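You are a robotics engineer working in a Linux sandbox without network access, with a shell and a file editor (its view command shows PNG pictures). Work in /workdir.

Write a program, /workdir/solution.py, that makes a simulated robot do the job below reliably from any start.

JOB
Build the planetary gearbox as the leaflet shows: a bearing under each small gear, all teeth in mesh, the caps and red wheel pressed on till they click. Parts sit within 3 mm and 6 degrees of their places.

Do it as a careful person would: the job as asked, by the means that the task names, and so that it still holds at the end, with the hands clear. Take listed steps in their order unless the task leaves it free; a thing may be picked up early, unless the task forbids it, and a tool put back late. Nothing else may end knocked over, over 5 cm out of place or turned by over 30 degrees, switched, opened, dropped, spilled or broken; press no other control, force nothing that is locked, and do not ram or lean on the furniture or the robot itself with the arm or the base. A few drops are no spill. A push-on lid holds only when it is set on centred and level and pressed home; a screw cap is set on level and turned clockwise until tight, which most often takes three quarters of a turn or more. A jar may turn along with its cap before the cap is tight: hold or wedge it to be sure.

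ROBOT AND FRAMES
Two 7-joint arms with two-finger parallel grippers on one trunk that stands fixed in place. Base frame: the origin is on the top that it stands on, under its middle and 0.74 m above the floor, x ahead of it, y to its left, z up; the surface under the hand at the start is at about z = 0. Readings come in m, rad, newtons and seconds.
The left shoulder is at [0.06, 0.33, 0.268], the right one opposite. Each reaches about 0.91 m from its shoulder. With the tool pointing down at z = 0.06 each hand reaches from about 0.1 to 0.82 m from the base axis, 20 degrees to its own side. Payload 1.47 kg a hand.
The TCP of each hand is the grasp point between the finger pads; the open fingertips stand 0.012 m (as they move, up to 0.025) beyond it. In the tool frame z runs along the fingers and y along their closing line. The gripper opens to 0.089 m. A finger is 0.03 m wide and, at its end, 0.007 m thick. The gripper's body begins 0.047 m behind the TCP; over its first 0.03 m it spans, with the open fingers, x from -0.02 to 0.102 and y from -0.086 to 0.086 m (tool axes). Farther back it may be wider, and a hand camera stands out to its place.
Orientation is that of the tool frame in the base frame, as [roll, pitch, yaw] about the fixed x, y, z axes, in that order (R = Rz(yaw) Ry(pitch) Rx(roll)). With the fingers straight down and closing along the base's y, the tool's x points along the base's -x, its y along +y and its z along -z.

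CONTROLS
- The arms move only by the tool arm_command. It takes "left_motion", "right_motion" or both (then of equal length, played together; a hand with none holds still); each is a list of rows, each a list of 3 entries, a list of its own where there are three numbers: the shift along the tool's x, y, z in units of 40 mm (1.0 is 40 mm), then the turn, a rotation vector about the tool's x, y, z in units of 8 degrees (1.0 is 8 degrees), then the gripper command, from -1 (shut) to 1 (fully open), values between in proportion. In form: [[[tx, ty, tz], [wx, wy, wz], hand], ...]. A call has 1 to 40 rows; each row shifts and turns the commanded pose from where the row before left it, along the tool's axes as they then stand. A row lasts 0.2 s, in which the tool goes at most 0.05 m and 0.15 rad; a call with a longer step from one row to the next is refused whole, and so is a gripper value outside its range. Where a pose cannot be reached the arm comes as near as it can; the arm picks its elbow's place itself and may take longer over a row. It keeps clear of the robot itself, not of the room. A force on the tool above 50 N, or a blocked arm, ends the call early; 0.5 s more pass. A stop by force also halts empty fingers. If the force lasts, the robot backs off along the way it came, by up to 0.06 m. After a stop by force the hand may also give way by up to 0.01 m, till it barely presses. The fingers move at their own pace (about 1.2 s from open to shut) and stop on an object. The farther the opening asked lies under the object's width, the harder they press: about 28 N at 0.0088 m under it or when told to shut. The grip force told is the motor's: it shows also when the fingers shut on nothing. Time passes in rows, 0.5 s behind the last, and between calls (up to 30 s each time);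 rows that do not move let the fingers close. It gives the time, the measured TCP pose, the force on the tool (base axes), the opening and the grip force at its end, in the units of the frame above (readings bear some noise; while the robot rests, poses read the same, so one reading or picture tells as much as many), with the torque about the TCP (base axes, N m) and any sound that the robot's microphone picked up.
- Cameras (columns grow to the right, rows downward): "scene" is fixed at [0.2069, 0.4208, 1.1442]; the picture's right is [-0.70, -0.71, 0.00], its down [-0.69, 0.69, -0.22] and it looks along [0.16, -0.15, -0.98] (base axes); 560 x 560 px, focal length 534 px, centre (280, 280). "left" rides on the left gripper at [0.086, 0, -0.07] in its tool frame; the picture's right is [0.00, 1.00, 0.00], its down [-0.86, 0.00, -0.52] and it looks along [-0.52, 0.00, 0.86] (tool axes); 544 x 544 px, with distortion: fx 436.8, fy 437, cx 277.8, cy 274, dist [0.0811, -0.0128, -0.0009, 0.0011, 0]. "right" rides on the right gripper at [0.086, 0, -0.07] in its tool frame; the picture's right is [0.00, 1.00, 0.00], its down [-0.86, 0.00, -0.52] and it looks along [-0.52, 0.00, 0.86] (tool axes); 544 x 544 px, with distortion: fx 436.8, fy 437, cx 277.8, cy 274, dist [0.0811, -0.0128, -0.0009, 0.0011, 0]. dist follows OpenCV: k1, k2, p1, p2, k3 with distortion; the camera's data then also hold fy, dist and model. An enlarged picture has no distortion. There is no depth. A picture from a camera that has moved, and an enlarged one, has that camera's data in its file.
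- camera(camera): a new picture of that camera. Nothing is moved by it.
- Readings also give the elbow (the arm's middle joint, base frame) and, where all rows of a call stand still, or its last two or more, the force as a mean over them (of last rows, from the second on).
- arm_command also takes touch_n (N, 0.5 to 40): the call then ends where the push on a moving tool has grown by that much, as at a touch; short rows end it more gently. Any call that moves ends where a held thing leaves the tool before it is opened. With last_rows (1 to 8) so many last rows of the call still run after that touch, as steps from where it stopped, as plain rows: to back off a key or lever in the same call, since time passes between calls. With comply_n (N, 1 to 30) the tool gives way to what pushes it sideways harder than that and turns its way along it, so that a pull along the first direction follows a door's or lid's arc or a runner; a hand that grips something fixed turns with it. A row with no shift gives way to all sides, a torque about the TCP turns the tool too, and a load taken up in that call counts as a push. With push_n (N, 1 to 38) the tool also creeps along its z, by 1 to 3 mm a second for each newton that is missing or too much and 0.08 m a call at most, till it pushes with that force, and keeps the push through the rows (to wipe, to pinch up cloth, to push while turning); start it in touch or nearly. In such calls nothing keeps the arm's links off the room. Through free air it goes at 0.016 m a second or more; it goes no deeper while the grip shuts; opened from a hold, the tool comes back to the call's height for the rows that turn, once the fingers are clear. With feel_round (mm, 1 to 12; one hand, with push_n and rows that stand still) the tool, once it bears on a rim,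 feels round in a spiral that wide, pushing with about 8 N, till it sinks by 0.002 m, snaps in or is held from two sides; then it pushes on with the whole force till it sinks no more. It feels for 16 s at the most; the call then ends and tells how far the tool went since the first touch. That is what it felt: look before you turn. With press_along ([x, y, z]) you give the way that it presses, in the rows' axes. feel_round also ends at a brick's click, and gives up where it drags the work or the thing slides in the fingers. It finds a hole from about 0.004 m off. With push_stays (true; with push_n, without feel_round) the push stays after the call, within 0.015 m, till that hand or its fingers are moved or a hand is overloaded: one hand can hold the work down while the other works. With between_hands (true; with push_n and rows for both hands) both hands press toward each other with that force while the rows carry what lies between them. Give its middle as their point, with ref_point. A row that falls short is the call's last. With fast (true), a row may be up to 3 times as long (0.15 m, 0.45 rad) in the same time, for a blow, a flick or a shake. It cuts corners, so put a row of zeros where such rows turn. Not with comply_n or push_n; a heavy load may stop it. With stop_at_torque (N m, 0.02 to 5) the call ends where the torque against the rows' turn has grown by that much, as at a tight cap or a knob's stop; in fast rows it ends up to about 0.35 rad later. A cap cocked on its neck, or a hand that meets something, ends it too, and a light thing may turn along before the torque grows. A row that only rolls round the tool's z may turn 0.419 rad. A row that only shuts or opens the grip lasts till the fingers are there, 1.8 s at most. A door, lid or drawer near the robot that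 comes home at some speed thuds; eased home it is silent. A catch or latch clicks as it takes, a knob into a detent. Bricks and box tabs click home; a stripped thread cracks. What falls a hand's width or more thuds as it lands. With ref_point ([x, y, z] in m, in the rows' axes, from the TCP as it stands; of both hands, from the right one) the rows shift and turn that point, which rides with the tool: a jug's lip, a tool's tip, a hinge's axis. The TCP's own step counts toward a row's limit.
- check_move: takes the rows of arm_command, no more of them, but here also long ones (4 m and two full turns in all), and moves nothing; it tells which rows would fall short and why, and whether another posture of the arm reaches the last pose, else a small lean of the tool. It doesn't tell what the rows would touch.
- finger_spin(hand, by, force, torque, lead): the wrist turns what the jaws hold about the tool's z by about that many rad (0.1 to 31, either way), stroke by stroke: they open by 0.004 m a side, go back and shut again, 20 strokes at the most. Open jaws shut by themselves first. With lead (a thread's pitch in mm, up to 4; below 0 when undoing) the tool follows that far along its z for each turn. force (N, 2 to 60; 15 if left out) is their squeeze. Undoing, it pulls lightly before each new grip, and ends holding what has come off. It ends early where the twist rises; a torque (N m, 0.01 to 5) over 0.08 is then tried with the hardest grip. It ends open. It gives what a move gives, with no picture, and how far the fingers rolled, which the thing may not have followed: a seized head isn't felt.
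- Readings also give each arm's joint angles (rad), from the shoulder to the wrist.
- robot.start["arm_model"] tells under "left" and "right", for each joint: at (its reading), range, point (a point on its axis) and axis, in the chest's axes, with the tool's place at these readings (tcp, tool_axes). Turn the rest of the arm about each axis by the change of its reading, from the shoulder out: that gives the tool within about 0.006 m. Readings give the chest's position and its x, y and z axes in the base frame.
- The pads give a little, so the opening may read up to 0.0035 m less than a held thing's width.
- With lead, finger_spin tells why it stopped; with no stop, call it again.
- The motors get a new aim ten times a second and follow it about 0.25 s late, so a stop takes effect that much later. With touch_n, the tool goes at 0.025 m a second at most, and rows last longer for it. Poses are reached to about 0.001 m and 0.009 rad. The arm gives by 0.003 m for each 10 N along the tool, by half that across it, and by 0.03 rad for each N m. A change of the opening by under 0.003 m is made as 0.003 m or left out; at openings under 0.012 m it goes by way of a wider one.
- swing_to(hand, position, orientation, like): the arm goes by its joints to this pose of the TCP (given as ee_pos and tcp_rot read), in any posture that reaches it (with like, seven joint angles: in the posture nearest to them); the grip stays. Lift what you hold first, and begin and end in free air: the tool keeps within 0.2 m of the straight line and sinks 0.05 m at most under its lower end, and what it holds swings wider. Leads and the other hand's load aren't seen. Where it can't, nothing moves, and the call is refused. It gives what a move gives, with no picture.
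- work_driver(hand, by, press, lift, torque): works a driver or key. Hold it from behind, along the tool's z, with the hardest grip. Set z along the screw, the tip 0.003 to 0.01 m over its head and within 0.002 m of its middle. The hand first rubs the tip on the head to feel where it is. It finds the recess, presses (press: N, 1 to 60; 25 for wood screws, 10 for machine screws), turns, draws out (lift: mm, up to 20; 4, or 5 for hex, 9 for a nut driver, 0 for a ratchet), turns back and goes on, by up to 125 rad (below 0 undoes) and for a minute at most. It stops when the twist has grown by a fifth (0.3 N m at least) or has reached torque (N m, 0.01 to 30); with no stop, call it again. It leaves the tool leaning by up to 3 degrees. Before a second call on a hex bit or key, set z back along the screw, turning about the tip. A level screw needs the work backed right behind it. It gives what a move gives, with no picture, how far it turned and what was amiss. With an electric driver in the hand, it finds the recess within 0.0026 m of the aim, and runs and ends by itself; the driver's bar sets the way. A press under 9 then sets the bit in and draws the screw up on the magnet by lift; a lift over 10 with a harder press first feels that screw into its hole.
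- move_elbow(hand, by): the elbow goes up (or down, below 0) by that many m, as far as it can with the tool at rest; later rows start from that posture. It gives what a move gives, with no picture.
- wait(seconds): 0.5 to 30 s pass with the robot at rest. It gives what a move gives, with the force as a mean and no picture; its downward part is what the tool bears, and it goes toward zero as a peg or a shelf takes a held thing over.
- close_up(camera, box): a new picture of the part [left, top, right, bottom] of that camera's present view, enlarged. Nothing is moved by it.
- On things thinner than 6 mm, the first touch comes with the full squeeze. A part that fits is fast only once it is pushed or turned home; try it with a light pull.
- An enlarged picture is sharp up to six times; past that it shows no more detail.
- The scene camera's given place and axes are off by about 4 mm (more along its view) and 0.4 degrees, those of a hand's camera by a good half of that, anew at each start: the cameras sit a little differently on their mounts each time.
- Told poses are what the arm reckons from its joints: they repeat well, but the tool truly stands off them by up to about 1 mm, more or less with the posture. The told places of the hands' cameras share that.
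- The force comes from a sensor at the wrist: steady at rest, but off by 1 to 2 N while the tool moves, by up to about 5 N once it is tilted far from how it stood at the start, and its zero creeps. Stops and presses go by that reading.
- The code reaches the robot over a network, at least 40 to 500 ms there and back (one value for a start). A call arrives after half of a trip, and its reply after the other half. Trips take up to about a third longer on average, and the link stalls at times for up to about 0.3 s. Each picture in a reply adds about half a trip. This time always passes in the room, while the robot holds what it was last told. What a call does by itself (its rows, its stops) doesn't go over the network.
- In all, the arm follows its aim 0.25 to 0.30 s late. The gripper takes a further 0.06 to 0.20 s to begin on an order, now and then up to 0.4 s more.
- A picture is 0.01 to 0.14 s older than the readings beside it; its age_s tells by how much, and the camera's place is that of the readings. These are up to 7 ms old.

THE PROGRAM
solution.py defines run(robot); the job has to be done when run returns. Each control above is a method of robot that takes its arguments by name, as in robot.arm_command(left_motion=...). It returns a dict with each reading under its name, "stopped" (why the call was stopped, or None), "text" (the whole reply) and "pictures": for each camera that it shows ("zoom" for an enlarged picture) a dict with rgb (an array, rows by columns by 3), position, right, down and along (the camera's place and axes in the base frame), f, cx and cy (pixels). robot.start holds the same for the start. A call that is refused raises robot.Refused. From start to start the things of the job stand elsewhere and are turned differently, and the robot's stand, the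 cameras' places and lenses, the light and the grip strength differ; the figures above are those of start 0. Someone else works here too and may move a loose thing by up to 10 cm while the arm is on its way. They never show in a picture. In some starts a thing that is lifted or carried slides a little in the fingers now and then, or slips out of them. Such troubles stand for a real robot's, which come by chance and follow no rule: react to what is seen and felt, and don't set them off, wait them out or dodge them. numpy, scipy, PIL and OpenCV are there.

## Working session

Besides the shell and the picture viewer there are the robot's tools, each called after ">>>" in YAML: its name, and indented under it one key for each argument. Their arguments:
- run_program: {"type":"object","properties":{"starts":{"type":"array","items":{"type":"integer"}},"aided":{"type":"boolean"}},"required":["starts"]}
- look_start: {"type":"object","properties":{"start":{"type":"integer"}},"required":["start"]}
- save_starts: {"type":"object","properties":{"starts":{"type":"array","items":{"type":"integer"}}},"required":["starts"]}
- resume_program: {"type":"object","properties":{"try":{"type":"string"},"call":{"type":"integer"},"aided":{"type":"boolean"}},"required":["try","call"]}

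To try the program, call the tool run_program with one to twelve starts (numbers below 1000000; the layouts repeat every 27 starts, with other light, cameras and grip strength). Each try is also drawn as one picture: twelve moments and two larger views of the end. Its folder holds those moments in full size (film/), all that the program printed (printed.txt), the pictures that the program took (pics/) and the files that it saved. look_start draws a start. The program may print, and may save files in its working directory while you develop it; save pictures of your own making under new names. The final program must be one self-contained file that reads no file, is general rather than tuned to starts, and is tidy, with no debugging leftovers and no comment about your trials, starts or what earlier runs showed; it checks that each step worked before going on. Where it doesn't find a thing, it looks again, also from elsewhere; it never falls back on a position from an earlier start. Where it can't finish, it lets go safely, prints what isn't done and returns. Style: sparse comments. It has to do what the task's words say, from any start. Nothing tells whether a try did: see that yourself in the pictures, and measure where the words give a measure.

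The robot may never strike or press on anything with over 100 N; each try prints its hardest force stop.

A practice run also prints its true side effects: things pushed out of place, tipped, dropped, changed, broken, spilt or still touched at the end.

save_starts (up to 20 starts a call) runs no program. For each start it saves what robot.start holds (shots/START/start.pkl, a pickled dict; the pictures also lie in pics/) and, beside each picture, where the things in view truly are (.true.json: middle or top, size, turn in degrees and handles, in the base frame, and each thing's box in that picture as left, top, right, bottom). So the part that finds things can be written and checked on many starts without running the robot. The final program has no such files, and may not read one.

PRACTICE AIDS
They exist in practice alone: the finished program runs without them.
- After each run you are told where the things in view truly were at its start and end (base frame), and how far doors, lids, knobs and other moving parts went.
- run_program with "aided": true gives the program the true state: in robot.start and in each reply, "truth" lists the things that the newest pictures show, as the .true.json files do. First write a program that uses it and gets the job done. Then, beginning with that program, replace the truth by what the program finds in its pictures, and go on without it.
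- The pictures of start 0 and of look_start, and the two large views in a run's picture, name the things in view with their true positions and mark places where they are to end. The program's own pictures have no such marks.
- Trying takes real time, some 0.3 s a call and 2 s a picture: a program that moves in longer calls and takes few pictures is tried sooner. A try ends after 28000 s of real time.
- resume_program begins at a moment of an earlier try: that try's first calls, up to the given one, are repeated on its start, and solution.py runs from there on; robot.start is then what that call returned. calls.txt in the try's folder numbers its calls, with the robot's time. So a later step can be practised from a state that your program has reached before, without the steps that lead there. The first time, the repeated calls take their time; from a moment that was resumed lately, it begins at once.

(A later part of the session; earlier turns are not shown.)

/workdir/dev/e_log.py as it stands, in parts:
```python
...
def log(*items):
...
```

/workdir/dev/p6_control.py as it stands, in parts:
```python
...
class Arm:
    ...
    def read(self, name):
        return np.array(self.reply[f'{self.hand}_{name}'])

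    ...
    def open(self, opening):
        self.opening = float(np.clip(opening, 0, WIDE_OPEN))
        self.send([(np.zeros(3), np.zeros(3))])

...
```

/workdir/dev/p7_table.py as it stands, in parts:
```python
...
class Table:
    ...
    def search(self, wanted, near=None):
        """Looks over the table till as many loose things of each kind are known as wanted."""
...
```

```bash
cd /workdir; grep -v "wander\|closed\|down\|plan " runs/011_start22/log.txt | cut -c1-200
```

```text
[33 67s p10] base [296.44,50.82,29.15] 94.35 0.75
[35 70s p11]   calib [295.59,50.23,7.82] 0.86
[37 74s p12]   calib [298.11,54.47,7.98] 0.92
[39 77s p13]   calib [294.47,58.36,7.51] 0.89
[41 80s p14]   calib [289.92,55.75,7.52] 0.84
[41 80s p14] calibrated right base 4 [2.66,-0.66,8.35,1.69,-0.31,-0.84,3.45,2.30,0.08,-1.03,-1.97,1.11] rms 7.14
[44 86s p15]   calib [291.15,54.92,2.62] 0.83
[46 90s p16]   calib [291.47,52.69,2.91] 0.85
[48 93s p17]   calib [293.62,52.52,3.19] 0.89
[50 97s p18]   calib [294.45,54.72,3.04] 0.89
[50 97s p18] calibrated left base 4 [0.00,-0.34,3.36,-1.76,0.35,0.21,0.09,1.18,0.04,0.83,-2.00,-4.66] rms 2.23
[50 97s p18] ---- bearing 0
[54 102s p20] measured bearing [345.65,240.79,14.92] yaw -0.00 lean 0.11 q 0.94
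[60 112s p21] base [0.19,-0.18,0.09] [0.37,-2.06,-0.43] q 0.93
[60 112s p21] in hand [-0.29,-0.19,-0.74] [0.11,-0.47,0.00] q 0.94
[62 115s p22] in hand [-0.04,-0.06,0.02] [0.16,0.21,0.00] q 0.86
[63 119s p22] lowered stopped in row 14  [0.08,-0.51,-0.63] [-0.70,-0.20,0.90]
[66 122s p23] seated [-0.20,0.03,-0.43] [0.12,-0.00,0.00] q 0.90
[66 122s p23] ---- bearing 0
[70 126s p25] measured bearing [361.51,277.64,15.16] yaw 0.00 lean 0.11 q 0.93
[76 137s p26] base [-0.17,-0.02,0.29] [-1.20,0.46,0.77] q 0.90
[76 137s p26] in hand [-0.62,-0.33,0.58] [0.04,-0.57,0.00] q 0.92
[78 139s p27] in hand [0.09,-0.05,-0.04] [0.09,0.39,0.00] q 0.85
[79 144s p27] lowered stopped in row 15  [-0.04,-0.25,-0.85] [-0.40,0.10,0.60]
[82 147s p28] seated [-0.05,0.17,-0.80] [0.09,0.08,-0.00] q 0.92
[82 147s p28] ---- bearing 0
[86 150s p30] measured bearing [377.55,314.22,14.99] yaw 0.00 lean 0.13 q 0.93
[92 162s p31] base [-0.03,0.14,-0.44] [2.24,0.23,-0.24] q 0.87
[92 162s p31] in hand [-0.92,-0.39,-0.33] [0.08,-0.49,0.00] q 0.93
[94 165s p32] in hand [0.16,-0.01,-0.15] [0.08,0.38,0.00] q 0.87
[95 169s p32] lowered stopped in row 15  [0.44,-0.47,-0.55] [-0.30,-0.10,0.90]
[98 173s p33] seated [0.20,0.15,-0.31] [0.10,0.01,0.00] q 0.92
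[98 173s p33] ---- bearing 0
[102 177s p35] measured bearing [393.84,351.00,14.68] yaw -0.00 lean 0.06 q 0.95
[108 189s p36] base [0.21,0.47,-0.15] [-0.50,-0.23,-2.82] q 0.87
[108 189s p36] in hand [-1.03,-0.43,0.21] [0.09,-0.41,0.00] q 0.92
[110 192s p37] in hand [0.21,0.03,-0.19] [0.05,0.40,0.00] q 0.89
[111 196s p37] lowered stopped in row 15  [-0.03,-0.12,-0.41] [0.00,-0.10,1.00]
[114 199s p38] seated [-0.08,-0.52,-0.27] [0.06,-0.11,-0.00] q 0.88
[114 199s p38] ---- sun 0
[119 204s p40] measured sun [367.95,448.94,24.60] yaw -15.81 lean 0.18 q 0.92
[126 219s p41] base [0.32,-0.03,0.15] [0.31,0.00,7.63] q 0.93
[126 219s p41] in hand [-0.40,-0.37,1.25] [-0.13,0.12,0.36] q 0.83
[128 222s p42] in hand [0.23,-0.00,-0.16] [-0.04,0.05,-0.11] q 0.80
[129 227s p42] lowered stopped in row 15  [0.64,-0.13,-0.76] [-0.20,-0.10,0.90]
[132 230s p43] seated [-0.12,0.35,-0.30] [0.14,-0.11,0.20] q 0.92
[132 230s p43] ---- planet 0
[137 237s p45] measured planet [472.52,354.31,12.18] yaw 7.80 lean 0.10 q 0.93
[143 250s p46] base [0.03,0.36,0.08] [-1.63,0.52,-0.22] q 0.92
[143 250s p46] in hand [-1.54,-0.51,1.21] [0.13,-0.94,-0.19] q 0.85
[145 253s p47] in hand [0.77,0.04,-0.65] [-0.05,0.31,-0.35] q 0.83
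[146 257s p47] lowered None [0.84,-0.76,-1.40] [-1.40,0.20,6.90]
[149 261s p48] seated [0.40,-0.12,-0.69] [0.15,0.03,4.27] q 0.94
[149 261s p48] ---- planet 0
[154 267s p50] measured planet [282.02,436.16,12.09] yaw -1.10 lean 0.15 q 0.91
[161 281s p51] base [-0.28,-0.22,-0.21] [1.91,-0.22,-0.23] q 0.89
[161 281s p51] in hand [-1.00,-0.48,0.83] [0.12,-0.49,0.02] q 0.87
[163 285s p52] in hand [0.30,-0.04,-0.32] [0.03,-0.01,-0.02] q 0.87
[164 290s p52] lowered stopped in row 16  [0.66,-0.15,-0.99] [-0.10,0.10,0.70]
[167 293s p53] seated [0.02,0.59,-0.47] [0.09,0.01,0.11] q 0.91
[167 293s p53] ---- planet 0
[173 304s p55] measured planet [260.52,323.52,12.42] yaw 4.56 lean 0.24 q 0.92
[180 318s p56] base [0.15,-0.94,-0.02] [-1.51,-0.64,3.26] q 0.88
[180 318s p56] in hand [-1.95,-0.00,0.84] [-0.07,-0.42,0.23] q 0.86
[182 322s p57] in hand [0.47,0.11,-0.47] [-0.11,-0.09,-0.22] q 0.86
[183 325s p57] lowered stopped in row 15  [0.05,-0.15,3.64] [-0.30,-0.20,0.30]
[185 328s p58] JAM pushed [0.05,0.05,-1.26] [-1.40,-2.50,4.50] [-0.03,-0.01,-0.01]
[186 329s p58] JAM pushed [0.15,0.05,-1.26] [-1.40,-2.40,4.40] [-0.05,0.00,0.00]
[187 330s p58] JAM pushed [0.15,0.05,-1.26] [-1.40,-2.50,4.30] [-0.03,-0.01,0.00]
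[191 333s p60] seated [0.30,0.65,-0.47] [0.05,0.02,-1.42] q 0.92
[191 333s p60] ---- ring 0
[196 339s p62] measured ring [85.24,162.25,8.12] yaw -0.63 lean 0.19 q 0.70
[203 352s p63] base [0.26,-0.16,0.31] [1.29,-2.63,1.18] q 0.83
[203 352s p63] in hand [-0.74,0.46,0.75] [-0.19,0.10,0.36] q 0.91
[205 355s p64] in hand [0.01,0.05,-0.19] [0.10,-0.04,-0.03] q 0.93
[206 359s p64] lowered stopped in row 18  [0.01,0.53,3.23] [-0.40,-0.60,2.00]
[208 362s p65] JAM pushed [0.41,0.93,3.03] [-0.20,-0.90,1.40] [0.06,0.16,0.04]
[209 365s p65] JAM pushed [0.21,0.43,2.83] [-0.20,-0.20,2.00] [0.02,0.17,0.00]
[210 367s p65] JAM pushed [0.31,0.93,2.93] [-0.20,-0.80,1.80] [0.04,0.17,0.05]
[214 370s p67] seated [0.38,-0.33,3.73] [1.50,1.20,-0.15] q 0.59
[214 370s p67] ---- spacer 0
[218 374s p69] measured spacer [136.66,-116.88,13.37] yaw -0.00 lean 0.32 q 0.84
[223 385s p69] TROUBLE the spacer is not between the fingers
[223 385s p69] ---- spacer 1
[226 387s p70] TROUBLE the spacer is no longer there
[226 387s p70] ---- spacer 2
[230 391s p72] measured spacer [422.59,-241.52,13.23] yaw 0.00 lean 0.30 q 0.86
[236 403s p73] base [-0.10,-0.23,-0.36] [-2.08,2.24,0.02] q 0.85
[236 403s p73] in hand [-1.81,0.23,2.37] [-0.12,2.03,0.00] q 0.89
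[238 405s p74] in hand [0.31,-0.10,-0.14] [0.31,0.33,-0.00] q 0.68
[239 408s p74] lowered stopped in row 10  [0.21,0.15,46.46] [0.10,-0.10,0.10]
[242 420s p75] JAM pushed [1.01,-0.55,-0.94] [-2.80,-3.80,8.00] [-0.03,0.15,0.00]
[243 421s p75] JAM pushed [1.01,-0.55,-0.94] [-2.60,-3.80,8.00] [-0.03,0.17,0.01]
[244 422s p75] JAM pushed [1.01,-0.55,-0.94] [-2.60,-3.50,7.80] [-0.06,0.18,0.02]
[248 425s p77] seated [-0.15,-0.88,0.56] [-0.20,0.43,0.00] q 0.81
[248 425s p77] ---- spacer 0
[255 437s p79] measured spacer [248.79,-266.83,13.59] yaw 0.00 lean 0.06 q 0.84
[262 450s p80] base [0.05,1.28,0.05] [2.13,0.60,-9.96] q 0.82
[262 450s p80] in hand [-1.27,-0.29,1.67] [-0.15,1.28,0.00] q 0.80
[264 453s p81] in hand [0.26,-0.11,-0.34] [0.17,-0.61,-0.00] q 0.68
[265 462s p81] lowered stopped in row 40  [1.02,0.35,-0.45] [0.00,0.20,1.00]
[268 465s p82] seated [-0.47,-0.41,0.72] [0.43,0.06,0.00] q 0.79
[268 465s p82] ---- spacer 0
[272 469s p84] measured spacer [120.83,-59.69,13.55] yaw 0.00 lean 0.15 q 0.84
[278 480s p85] base [0.49,0.73,0.12] [0.02,-0.10,-5.03] q 0.92
[278 480s p85] in hand [-1.70,-0.58,2.24] [0.30,1.17,-0.00] q 0.88
[280 482s p86] in hand [0.12,0.20,0.01] [-0.59,0.13,0.00] q 0.72
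[281 491s p86] lowered stopped in row 40  [-0.42,1.06,-0.78] [0.00,-0.10,0.80]
[284 495s p87] seated [0.63,-0.23,0.62] [0.35,0.07,-0.00] q 0.78
[284 495s p87] ---- spacer 0
[290 503s p89] measured spacer [79.50,-95.16,13.24] yaw -0.00 lean 0.36 q 0.84
[297 517s p90] base [-1.25,-1.47,0.05] [-1.67,1.09,8.58] q 0.88
[297 517s p90] in hand [-2.37,0.29,1.94] [-0.19,1.10,0.00] q 0.89
[299 519s p91] in hand [0.07,-0.23,0.06] [0.58,0.13,-0.00] q 0.71
[300 522s p91] lowered stopped in row 10  [0.08,0.29,46.97] [-0.20,-0.70,0.80]
[302 524s p92] JAM pushed [-0.12,0.19,46.67] [0.00,-0.20,0.00] [0.04,-0.01,0.00]
[303 527s p92] JAM pushed [0.08,-0.41,46.07] [-0.20,-0.70,0.30] [0.01,0.02,0.00]
[304 529s p92] JAM pushed [0.08,-0.11,46.17] [0.10,-0.20,0.10] [0.00,0.01,0.00]
[308 532s p94] seated [-0.48,0.31,0.66] [-0.08,0.23,-0.00] q 0.86
[308 532s p94] ---- cover 0
[312 536s p96] measured cover [280.56,-139.01,13.36] yaw 0.08 lean 0.18 q 0.99
[318 548s p97] base [0.38,-0.06,0.04] [0.07,-1.46,-0.33] q 0.86
[318 548s p97] in hand [-0.20,0.23,0.83] [-0.14,0.24,-0.04] q 0.95
[320 551s p98] in hand [0.01,-0.07,-0.07] [0.05,-0.01,0.01] q 0.97
[321 557s p98] lowered stopped in row 24  [0.04,0.09,1.24] [0.30,0.00,0.40]
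[324 560s p99] seated [0.21,0.90,1.31] [0.09,-0.03,-0.11] q 0.97
[324 560s p99] ---- cap 0
[328 566s p101] measured cap [361.27,-321.69,6.28] yaw -0.00 lean 0.20 q 0.87
[335 580s p102] base [0.51,0.77,0.80] [5.62,2.35,-2.34] q 0.88
[335 580s p102] in hand [-2.48,0.04,2.60] [0.29,-1.18,0.00] q 0.92
[337 583s p103] in hand [0.67,-0.02,-0.56] [0.37,1.16,0.00] q 0.77
[338 586s p103] lowered stopped in row 11  [0.46,-0.46,7.97] [0.10,-1.50,1.30]
[339 590s p103] pushed stopped in row 17  [0.66,-0.46,-0.73] [0.30,-3.40,2.20] ["right joints allow a turn about the tool's z of", 'stopped in row 17 (right hand)'] ['clock: 590.1', "stopped in row 17
[340 594s p103] pushed stopped in row 16  [0.06,0.64,-3.13] [0.10,-1.10,1.40] ["right joints allow a turn about the tool's z of", 'stopped in row 16 (right hand)'] ['clock: 593.9', "stopped in row 16 
[341 598s p103] pushed stopped in row 18  [0.16,1.04,-3.23] [-0.10,-1.70,1.90] ["right joints allow a turn about the tool's z of", 'stopped in row 18 (right hand)'] ['clock: 598.1', "stopped in row 18
[344 601s p104] seated [0.41,-0.84,0.76] [-0.20,-0.42,0.00] q 0.86
[344 601s p104] ---- cap 0
[349 608s p106] measured cap [472.73,-360.80,6.57] yaw -0.00 lean 0.29 q 0.87
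[355 620s p107] base [0.59,-0.03,-0.77] [-4.81,-2.65,-9.00] q 0.88
[355 620s p107] in hand [-2.41,0.06,2.64] [0.31,1.64,-0.00] q 0.88
[357 623s p108] in hand [0.45,-0.14,-0.64] [0.66,-1.50,-0.00] q 0.76
[358 626s p108] lowered stopped in row 10  [1.73,-0.66,10.22] [0.10,-0.20,0.60]
[359 629s p108] pushed stopped in row 14  [1.73,3.74,6.42] [0.20,-0.50,0.40] ["right joints allow a turn about the tool's z of", 'stopped in row 14 (right hand)'] ['clock: 628.9', "stopped in row 14 (
[360 634s p108] pushed None [4.43,9.04,-2.38] [-1.20,-0.70,21.20] ["right joints allow a turn about the tool's z of"] ['clock: 633.7']
[361 636s p108] STOP arm_command stopped in row 8 (right hand): the force on the tool passed its limit at 50 N (the readings are from after the stop); the commanded pose is now the measured one
[361 636s p108] pushed stopped in row 8 ( [4.73,9.74,-1.98] [0.00,-0.70,1.80] ["right joints allow a turn about the tool's z of", 'stopped in row 8 (right hand)', 'stops so far'] ['clock: 635.9', 'sto
[364 640s p109] seated [0.17,0.01,-6.20] [-1.95,0.58,0.00] q 0.23
[364 640s p109] ---- cap 0
[368 645s p111] measured cap [424.88,-130.61,6.16] yaw 0.00 lean 0.21 q 0.86
[374 659s p112] base [-1.27,-0.38,0.92] [2.13,7.29,3.87] q 0.91
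[374 659s p112] in hand [-1.62,0.07,1.88] [0.17,-1.19,0.00] q 0.92
[376 662s p113] in hand [0.61,-0.03,-0.57] [0.08,0.28,0.00] q 0.79
[377 665s p113] lowered stopped in row 11  [-0.40,0.40,8.24] [-0.10,-0.50,0.50]
[378 669s p113] pushed stopped in row 16  [-1.30,0.30,-0.36] [-2.20,-0.30,1.70] ["right joints allow a turn about the tool's z of", 'stopped in row 16 (right hand)', 'stops so far'] ['clock: 669.0', '
[379 672s p113] pushed stopped in row 14  [-1.00,0.40,-2.06] [-2.40,-0.90,2.10] ['heard', "right joints allow a turn about the tool's z of", 'stopped in row 14 (right hand)', 'stops so far'] ['clock: 
[380 676s p113] pushed stopped in row 17  [-0.20,0.20,-2.46] [-3.10,-1.30,3.00] ["right joints allow a turn about the tool's z of", 'stopped in row 17 (right hand)', 'stops so far'] ['clock: 676.4', '
[383 680s p114] seated [-0.91,-0.71,-0.54] [-0.35,0.30,-0.00] q 0.88
[383 680s p114] ---- cap 0
[387 684s p116] measured cap [49.12,-110.73,5.99] yaw 0.00 lean 0.12 q 0.86
[394 698s p117] base [0.82,-2.21,0.34] [-11.13,-4.35,10.56] q 0.89
[394 698s p117] in hand [-1.02,0.01,2.15] [0.38,-0.31,0.00] q 0.86
[396 700s p118] in hand [0.67,0.01,-0.81] [-0.11,-0.53,-0.00] q 0.74
[397 704s p118] lowered stopped in row 12  [0.64,1.02,8.45] [0.20,-0.10,0.70]
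[398 708s p118] pushed stopped in row 20  [2.44,4.92,1.45] [0.40,-0.20,0.10] ["right joints allow a turn about the tool's z of", 'stopped in row 20 (right hand)', 'stops so far'] ['clock: 708.2', 'sto
[399 713s p118] pushed stopped in row 21  [4.04,8.32,-2.65] [0.10,-0.80,1.40] ["right joints allow a turn about the tool's z of", 'stopped in row 21 (right hand)', 'stops so far'] ['clock: 713.1', 'st
[400 718s p118] pushed stopped in row 21  [4.34,9.72,-2.65] [0.30,-1.20,2.40] ["right joints allow a turn about the tool's z of", 'stopped in row 21 (right hand)', 'stops so far'] ['clock: 717.9', 'st
[403 721s p119] seated [-0.03,0.13,-2.57] [1.76,1.02,0.01] q 0.26
[403 721s p119] ---- wheel 0
[407 725s p121] measured wheel [362.51,-256.61,7.75] yaw -11.19 lean 0.13 q 0.94
[413 737s p122] base [0.17,1.02,-1.40] [8.80,-3.00,-2.51] q 0.92
[413 737s p122] in hand [-0.52,0.03,0.37] [0.18,0.18,-0.09] q 0.90
[415 740s p123] in hand [0.19,0.02,-0.20] [-0.01,-0.01,-0.03] q 0.90
[416 744s p123] lowered stopped in row 16  [0.22,0.46,5.49] [0.10,-0.80,0.60]
[417 746s p123] pushed stopped in row 10  [0.32,0.96,5.29] [0.00,-0.60,0.70] ["right joints allow a turn about the tool's z of", 'stopped in row 10 (right hand)', 'stops so far'] ['clock: 746.4', 'sto
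[418 751s p123] pushed stopped in row 18  [0.82,1.16,1.59] [0.10,0.10,1.20] ["right joints allow a turn about the tool's z of", 'stopped in row 18 (right hand)', 'stops so far'] ['clock: 750.7', 'stop
[419 755s p123] pushed stopped in row 19  [0.62,1.86,-0.31] [-1.00,0.80,1.80] ['heard', "right joints allow a turn about the tool's z of", 'stopped in row 19 (right hand)', 'stops so far'] ['clock: 75
[422 758s p124] seated [-0.82,-0.72,3.98] [0.02,-0.13,4.76] q 0.92
[422 758s p124] end 1340
```

```bash
cd /workdir; grep "pushed" runs/011_start2[12]/log.txt | grep -v JAM | sed "s/\[\"right joints.*\] \[.clock: [0-9.]*.//; s/\[.heard.*\] \[.clock: [0-9.]*.//; s/the force on the tool changed.*tool got//; s/runs.011_start//; s/.log.txt//; s/left joints allow.*//" | cut -c1-230 | head -32; grep -A9 -e "-- ring" runs/011_start21/log.txt | grep -v wander | cut -c1-150;  grep -A22 -e "-- ring" runs/011_start21/log.txt | tail -13| grep -v wander | cut -c1-150; grep "seated\|calib" runs/011_start21/log.txt | head -16; tail -8 runs/011_start13/log.txt | cut -c1-150
```

```text
21:[320 637s p103] pushed stopped in row 15  [0.22,-0.34,1.16] [0.10,-1.00,0.70] , "stopped in row 15 (right hand): "]
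21:[321 641s p103] pushed stopped in row 15  [0.52,0.06,-0.14] [0.20,-0.90,0.90] , "stopped in row 15 (right hand): "]
21:[322 646s p103] pushed stopped in row 20  [0.62,0.96,-1.14] [-0.20,-1.20,2.20] , "stopped in row 20 (right hand): "]
21:[339 680s p108] pushed stopped in row 21  [4.43,1.78,0.73] [0.40,-0.70,0.00] , "stopped in row 21 (right hand): "]
21:[340 685s p108] pushed None [8.23,2.68,-3.67] [-1.00,-6.60,20.40] ]
21:[341 690s p108] pushed stopped in row 21  [9.83,4.08,-3.47] [0.10,-1.40,3.20] , 'stops so far: 1, the hardest at 52 N', 'stopped in row 21 (right hand): the force on the tool passed its limit at 52 N (the readings are from afte
21:[360 728s p113] pushed stopped in row 15  [-0.59,0.91,0.62] [-1.40,3.40,1.40] ["
21:[361 732s p113] pushed stopped in row 12  [-0.19,0.31,-1.28] [-1.20,0.90,2.00] ["
21:[362 735s p113] pushed stopped in row 15  [0.11,0.41,-1.58] [-1.90,0.90,5.20] ["
21:[382 773s p118] pushed stopped in row 17  [-1.69,-0.12,0.09] [-2.20,-1.10,2.50] , 'stops so far: 1, the hardest at 52 N', "stopped in row 17 (right hand): "]
21:[383 777s p118] pushed stopped in row 15  [-1.69,-0.32,-1.81] [-2.80,-2.80,3.50] , 'heard: snap', 'stops so far: 1, the hardest at 52 N', "stopped in row 15 (right hand): "]
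21:[384 781s p118] pushed stopped in row 19  [-1.19,-1.32,-2.31] [-2.80,-3.50,3.80] , 'stops so far: 1, the hardest at 52 N', "stopped in row 19 (right hand): "]
21:[403 818s p123] pushed stopped in row 12  [0.49,0.40,4.04] [0.70,0.40,1.10] , 'heard: snap', 'stops so far: 1, the hardest at 52 N', "stopped in row 12 (right hand): "]
21:[404 823s p123] pushed stopped in row 17  [0.79,0.80,2.94] [0.50,0.20,1.20] , 'stops so far: 1, the hardest at 52 N', "stopped in row 17 (right hand): "]
21:[405 828s p123] pushed None [1.19,2.10,1.84] [-7.00,-11.90,31.40] , 'stops so far: 1, the hardest at 52 N']
22:[339 590s p103] pushed stopped in row 17  [0.66,-0.46,-0.73] [0.30,-3.40,2.20] , "stopped in row 17 (right hand): "]
22:[340 594s p103] pushed stopped in row 16  [0.06,0.64,-3.13] [0.10,-1.10,1.40] , "stopped in row 16 (right hand): "]
22:[341 598s p103] pushed stopped in row 18  [0.16,1.04,-3.23] [-0.10,-1.70,1.90] , "stopped in row 18 (right hand): "]
22:[359 629s p108] pushed stopped in row 14  [1.73,3.74,6.42] [0.20,-0.50,0.40] , "stopped in row 14 (right hand): "]
22:[360 634s p108] pushed None [4.43,9.04,-2.38] [-1.20,-0.70,21.20] ]
22:[361 636s p108] pushed stopped in row 8 ( [4.73,9.74,-1.98] [0.00,-0.70,1.80] , 'stops so far: 1, the hardest at 50 N', 'stopped in row 8 (right hand): the force on the tool passed its limit at 50 N (the readings are from after
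22:[378 669s p113] pushed stopped in row 16  [-1.30,0.30,-0.36] [-2.20,-0.30,1.70] , 'stops so far: 1, the hardest at 50 N', "stopped in row 16 (right hand): "]
22:[379 672s p113] pushed stopped in row 14  [-1.00,0.40,-2.06] [-2.40,-0.90,2.10] , 'heard: snap', 'stops so far: 1, the hardest at 50 N', "stopped in row 14 (right hand): "]
22:[380 676s p113] pushed stopped in row 17  [-0.20,0.20,-2.46] [-3.10,-1.30,3.00] , 'stops so far: 1, the hardest at 50 N', "stopped in row 17 (right hand): "]
22:[398 708s p118] pushed stopped in row 20  [2.44,4.92,1.45] [0.40,-0.20,0.10] , 'stops so far: 1, the hardest at 50 N', "stopped in row 20 (right hand): "]
22:[399 713s p118] pushed stopped in row 21  [4.04,8.32,-2.65] [0.10,-0.80,1.40] , 'stops so far: 1, the hardest at 50 N', "stopped in row 21 (right hand): "]
22:[400 718s p118] pushed stopped in row 21  [4.34,9.72,-2.65] [0.30,-1.20,2.40] , 'stops so far: 1, the hardest at 50 N', "stopped in row 21 (right hand): "]
22:[417 746s p123] pushed stopped in row 10  [0.32,0.96,5.29] [0.00,-0.60,0.70] , 'stops so far: 1, the hardest at 50 N', "stopped in row 10 (right hand): "]
22:[418 751s p123] pushed stopped in row 18  [0.82,1.16,1.59] [0.10,0.10,1.20] , 'stops so far: 1, the hardest at 50 N', "stopped in row 18 (right hand): "]
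22:[419 755s p123] pushed stopped in row 19  [0.62,1.86,-0.31] [-1.00,0.80,1.80] , 'heard: snap', 'stops so far: 1, the hardest at 50 N', "stopped in row 19 (right hand): "]
[186 369s p61] ---- ring 0
[186 369s p61] plan left [561.71,410.60,8.00] False pitch 0.00
[190 373s p63] measured ring [561.28,414.49,7.84] yaw 3.74 lean 0.14 q 0.94
[192 380s p63] down None 0.40 [-0.60,0.40,-0.30]
[193 382s p63] closed 16.10 27.80 [-0.60,0.30,-0.20]
[196 387s p64] base [-0.18,-0.01,-0.05] [-0.64,-0.05,2.22] q 0.79
[196 387s p64] in hand [-0.02,-0.49,0.46] [-0.07,0.44,0.01] q 0.81
[198 390s p65] in hand [-0.13,-0.02,0.06] [0.01,-0.09,0.03] q 0.83
[199 393s p65] lowered stopped in row 8 ( [0.55,-0.12,16.10] [-0.90,0.80,0.70]
[201 396s p66] JAM pushed [1.05,-0.22,15.10] [-0.50,0.50,0.10] [-0.07,-0.02,0.01]
[202 398s p66] JAM pushed [0.65,-0.42,14.80] [-0.80,0.60,0.40] [-0.06,0.00,-0.01]
[203 400s p66] JAM pushed [0.75,-0.32,14.70] [-0.40,0.60,0.70] [-0.03,-0.12,0.02]
[207 405s p68] seated [0.36,-1.19,0.62] [0.80,0.64,-0.01] q 0.45
[207 405s p68] ---- spacer 0
[207 405s p68] plan right [215.71,-105.57,14.50] False pitch 0.00
[12 44s p5]   calib [379.06,185.27,-3.14] 0.80
[14 48s p6]   calib [377.90,186.27,-3.42] 0.77
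[16 53s p7]   calib [378.18,187.66,-3.14] 0.83
[18 57s p8]   calib [379.55,187.96,-3.25] 0.83
[18 57s p8] calibrated left base 4 [0.93,0.69,-3.29,-0.22,-0.78,-0.70,-1.12,-0.63,-0.04,0.94,-0.71,0.20] rms 2.25
[22 66s p9]   calib [380.01,187.09,0.97] 0.80
[24 71s p10]   calib [379.71,184.99,0.77] 0.81
[26 75s p11]   calib [378.04,185.29,0.87] 0.78
[28 79s p12]   calib [377.13,186.83,0.96] 0.83
[28 79s p12] calibrated right base 4 [0.14,-2.05,-0.10,-1.35,-0.16,-0.18,0.43,0.10,0.04,0.21,0.07,3.58] rms 1.07
[45 114s p17] seated [0.72,0.51,-0.47] [0.08,0.48,0.00] q 0.88
[61 141s p22] seated [0.28,0.36,-0.27] [-0.09,0.30,0.00] q 0.89
[77 170s p27] seated [-0.13,0.75,-0.60] [-0.10,0.31,0.00] q 0.90
[93 199s p32] seated [0.67,-0.22,-0.52] [0.13,0.14,0.00] q 0.86
[114 237s p39] seated [-0.08,0.27,-0.35] [-0.07,-0.00,-5.34] q 0.85
[130 268s p44] seated [0.26,0.34,-0.37] [-0.02,-0.06,-7.24] q 0.85
[174 370s p55] TROUBLE the right arm cannot go there: it found no way there; nothing moved
[174 370s p55] ---- planet 2
[174 370s p55] plan right [49.56,156.74,12.40] False pitch 0.00
[176 374s p55] TROUBLE the right arm cannot go there: it found no way there; nothing moved
[176 374s p55] ---- planet 3
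[176 374s p55] plan right [49.56,156.74,12.40] False pitch 0.00
[178 377s p55] TROUBLE the right arm cannot go there: it found no way there; nothing moved
[178 377s p55] end 380
```

```bash
cd /workdir; python - <<'EOF'
import re,numpy as np
np.set_printoptions(linewidth=200,precision=2,suppress=True)
rows=[]
for r in ('22','21','13'):
    L=open(f'runs/011_start{r}/log.txt').read().splitlines()
    W=[];cur=[]
    for l in L:
        if '----' in l: cur=[]
        m=re.search(r'wander \[(.*?)\] \[(.*?)\]',l)
        if m: cur.append(eval(m.group(1))+eval(m.group(2)))
        if 'seated' in l and len(cur)>=5:
            k=[c for c in cur]
            if len(k)==5: rows.append(k)
A=np.array(rows); print(A.shape)
for i,n in enumerate(['pick wide','pick zoom','base hover','entry','after']): print(n,A[:,i].mean(0),A[:,i].std(0))
print('corr hover/entry',[np.corrcoef(A[:,2,j],A[:,3,j])[0,1].round(2) for j in range(6)])
print('corr entry/after',[np.corrcoef(A[:,4,j],A[:,3,j])[0,1].round(2) for j in range(6)])
EOF
```

```text
(34, 5, 6)
pick wide [0.1  0.22 0.02 0.16 0.27 0.36] [0.59 0.62 0.31 2.29 2.   2.19]
pick zoom [ 0.15  0.22  0.04  0.17  0.34 -0.13] [0.56 0.58 0.32 2.17 1.95 1.94]
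base hover [-0.06  0.04 -0.02  0.54  0.44 -0.39] [0.56 0.72 0.24 2.42 1.98 2.46]
entry [-0.11  0.01  0.   -0.11  0.56  0.41] [0.53 0.51 0.31 2.34 2.64 2.28]
after [0.09 0.07 0.15 0.15 0.39 0.17] [0.79 0.45 0.41 1.99 2.05 2.28]
corr hover/entry [np.float64(0.52), np.float64(0.49), np.float64(0.2), np.float64(0.35), np.float64(0.23), np.float64(0.58)]
corr entry/after [np.float64(0.75), np.float64(0.33), np.float64(0.3), np.float64(-0.03), np.float64(0.06), np.float64(0.67)]
```

```bash
cd /workdir && ls dev runs && wc -l dev/p*.py
```

```text
dev:
build.sh
cam.py
colours.py
dims.py
e_log.py
e_survey.py
insp.py
leaf.pkl
mont.py
p1_geometry.py
p2_parts.py
p3_arms.py
p4_views.py
p5_finding.py
p6_control.py
p7_table.py
p8_skills.py
p9_job.py
replay.py
x0.py
x1.py

runs:
003_start16
004_start16
005_start16
006_start22
007_start16
008_start0
008_start3
008_start8
009_start28
009_start29
009_start31
009_start32
009_start33
009_start34
009_start36
009_start37
010_start22
011_start13
011_start21
011_start22
  102 dev/p1_geometry.py
  164 dev/p2_parts.py
  179 dev/p3_arms.py
  190 dev/p4_views.py
  164 dev/p5_finding.py
  125 dev/p6_control.py
  226 dev/p7_table.py
  346 dev/p8_skills.py
   66 dev/p9_job.py
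 1562 total
```

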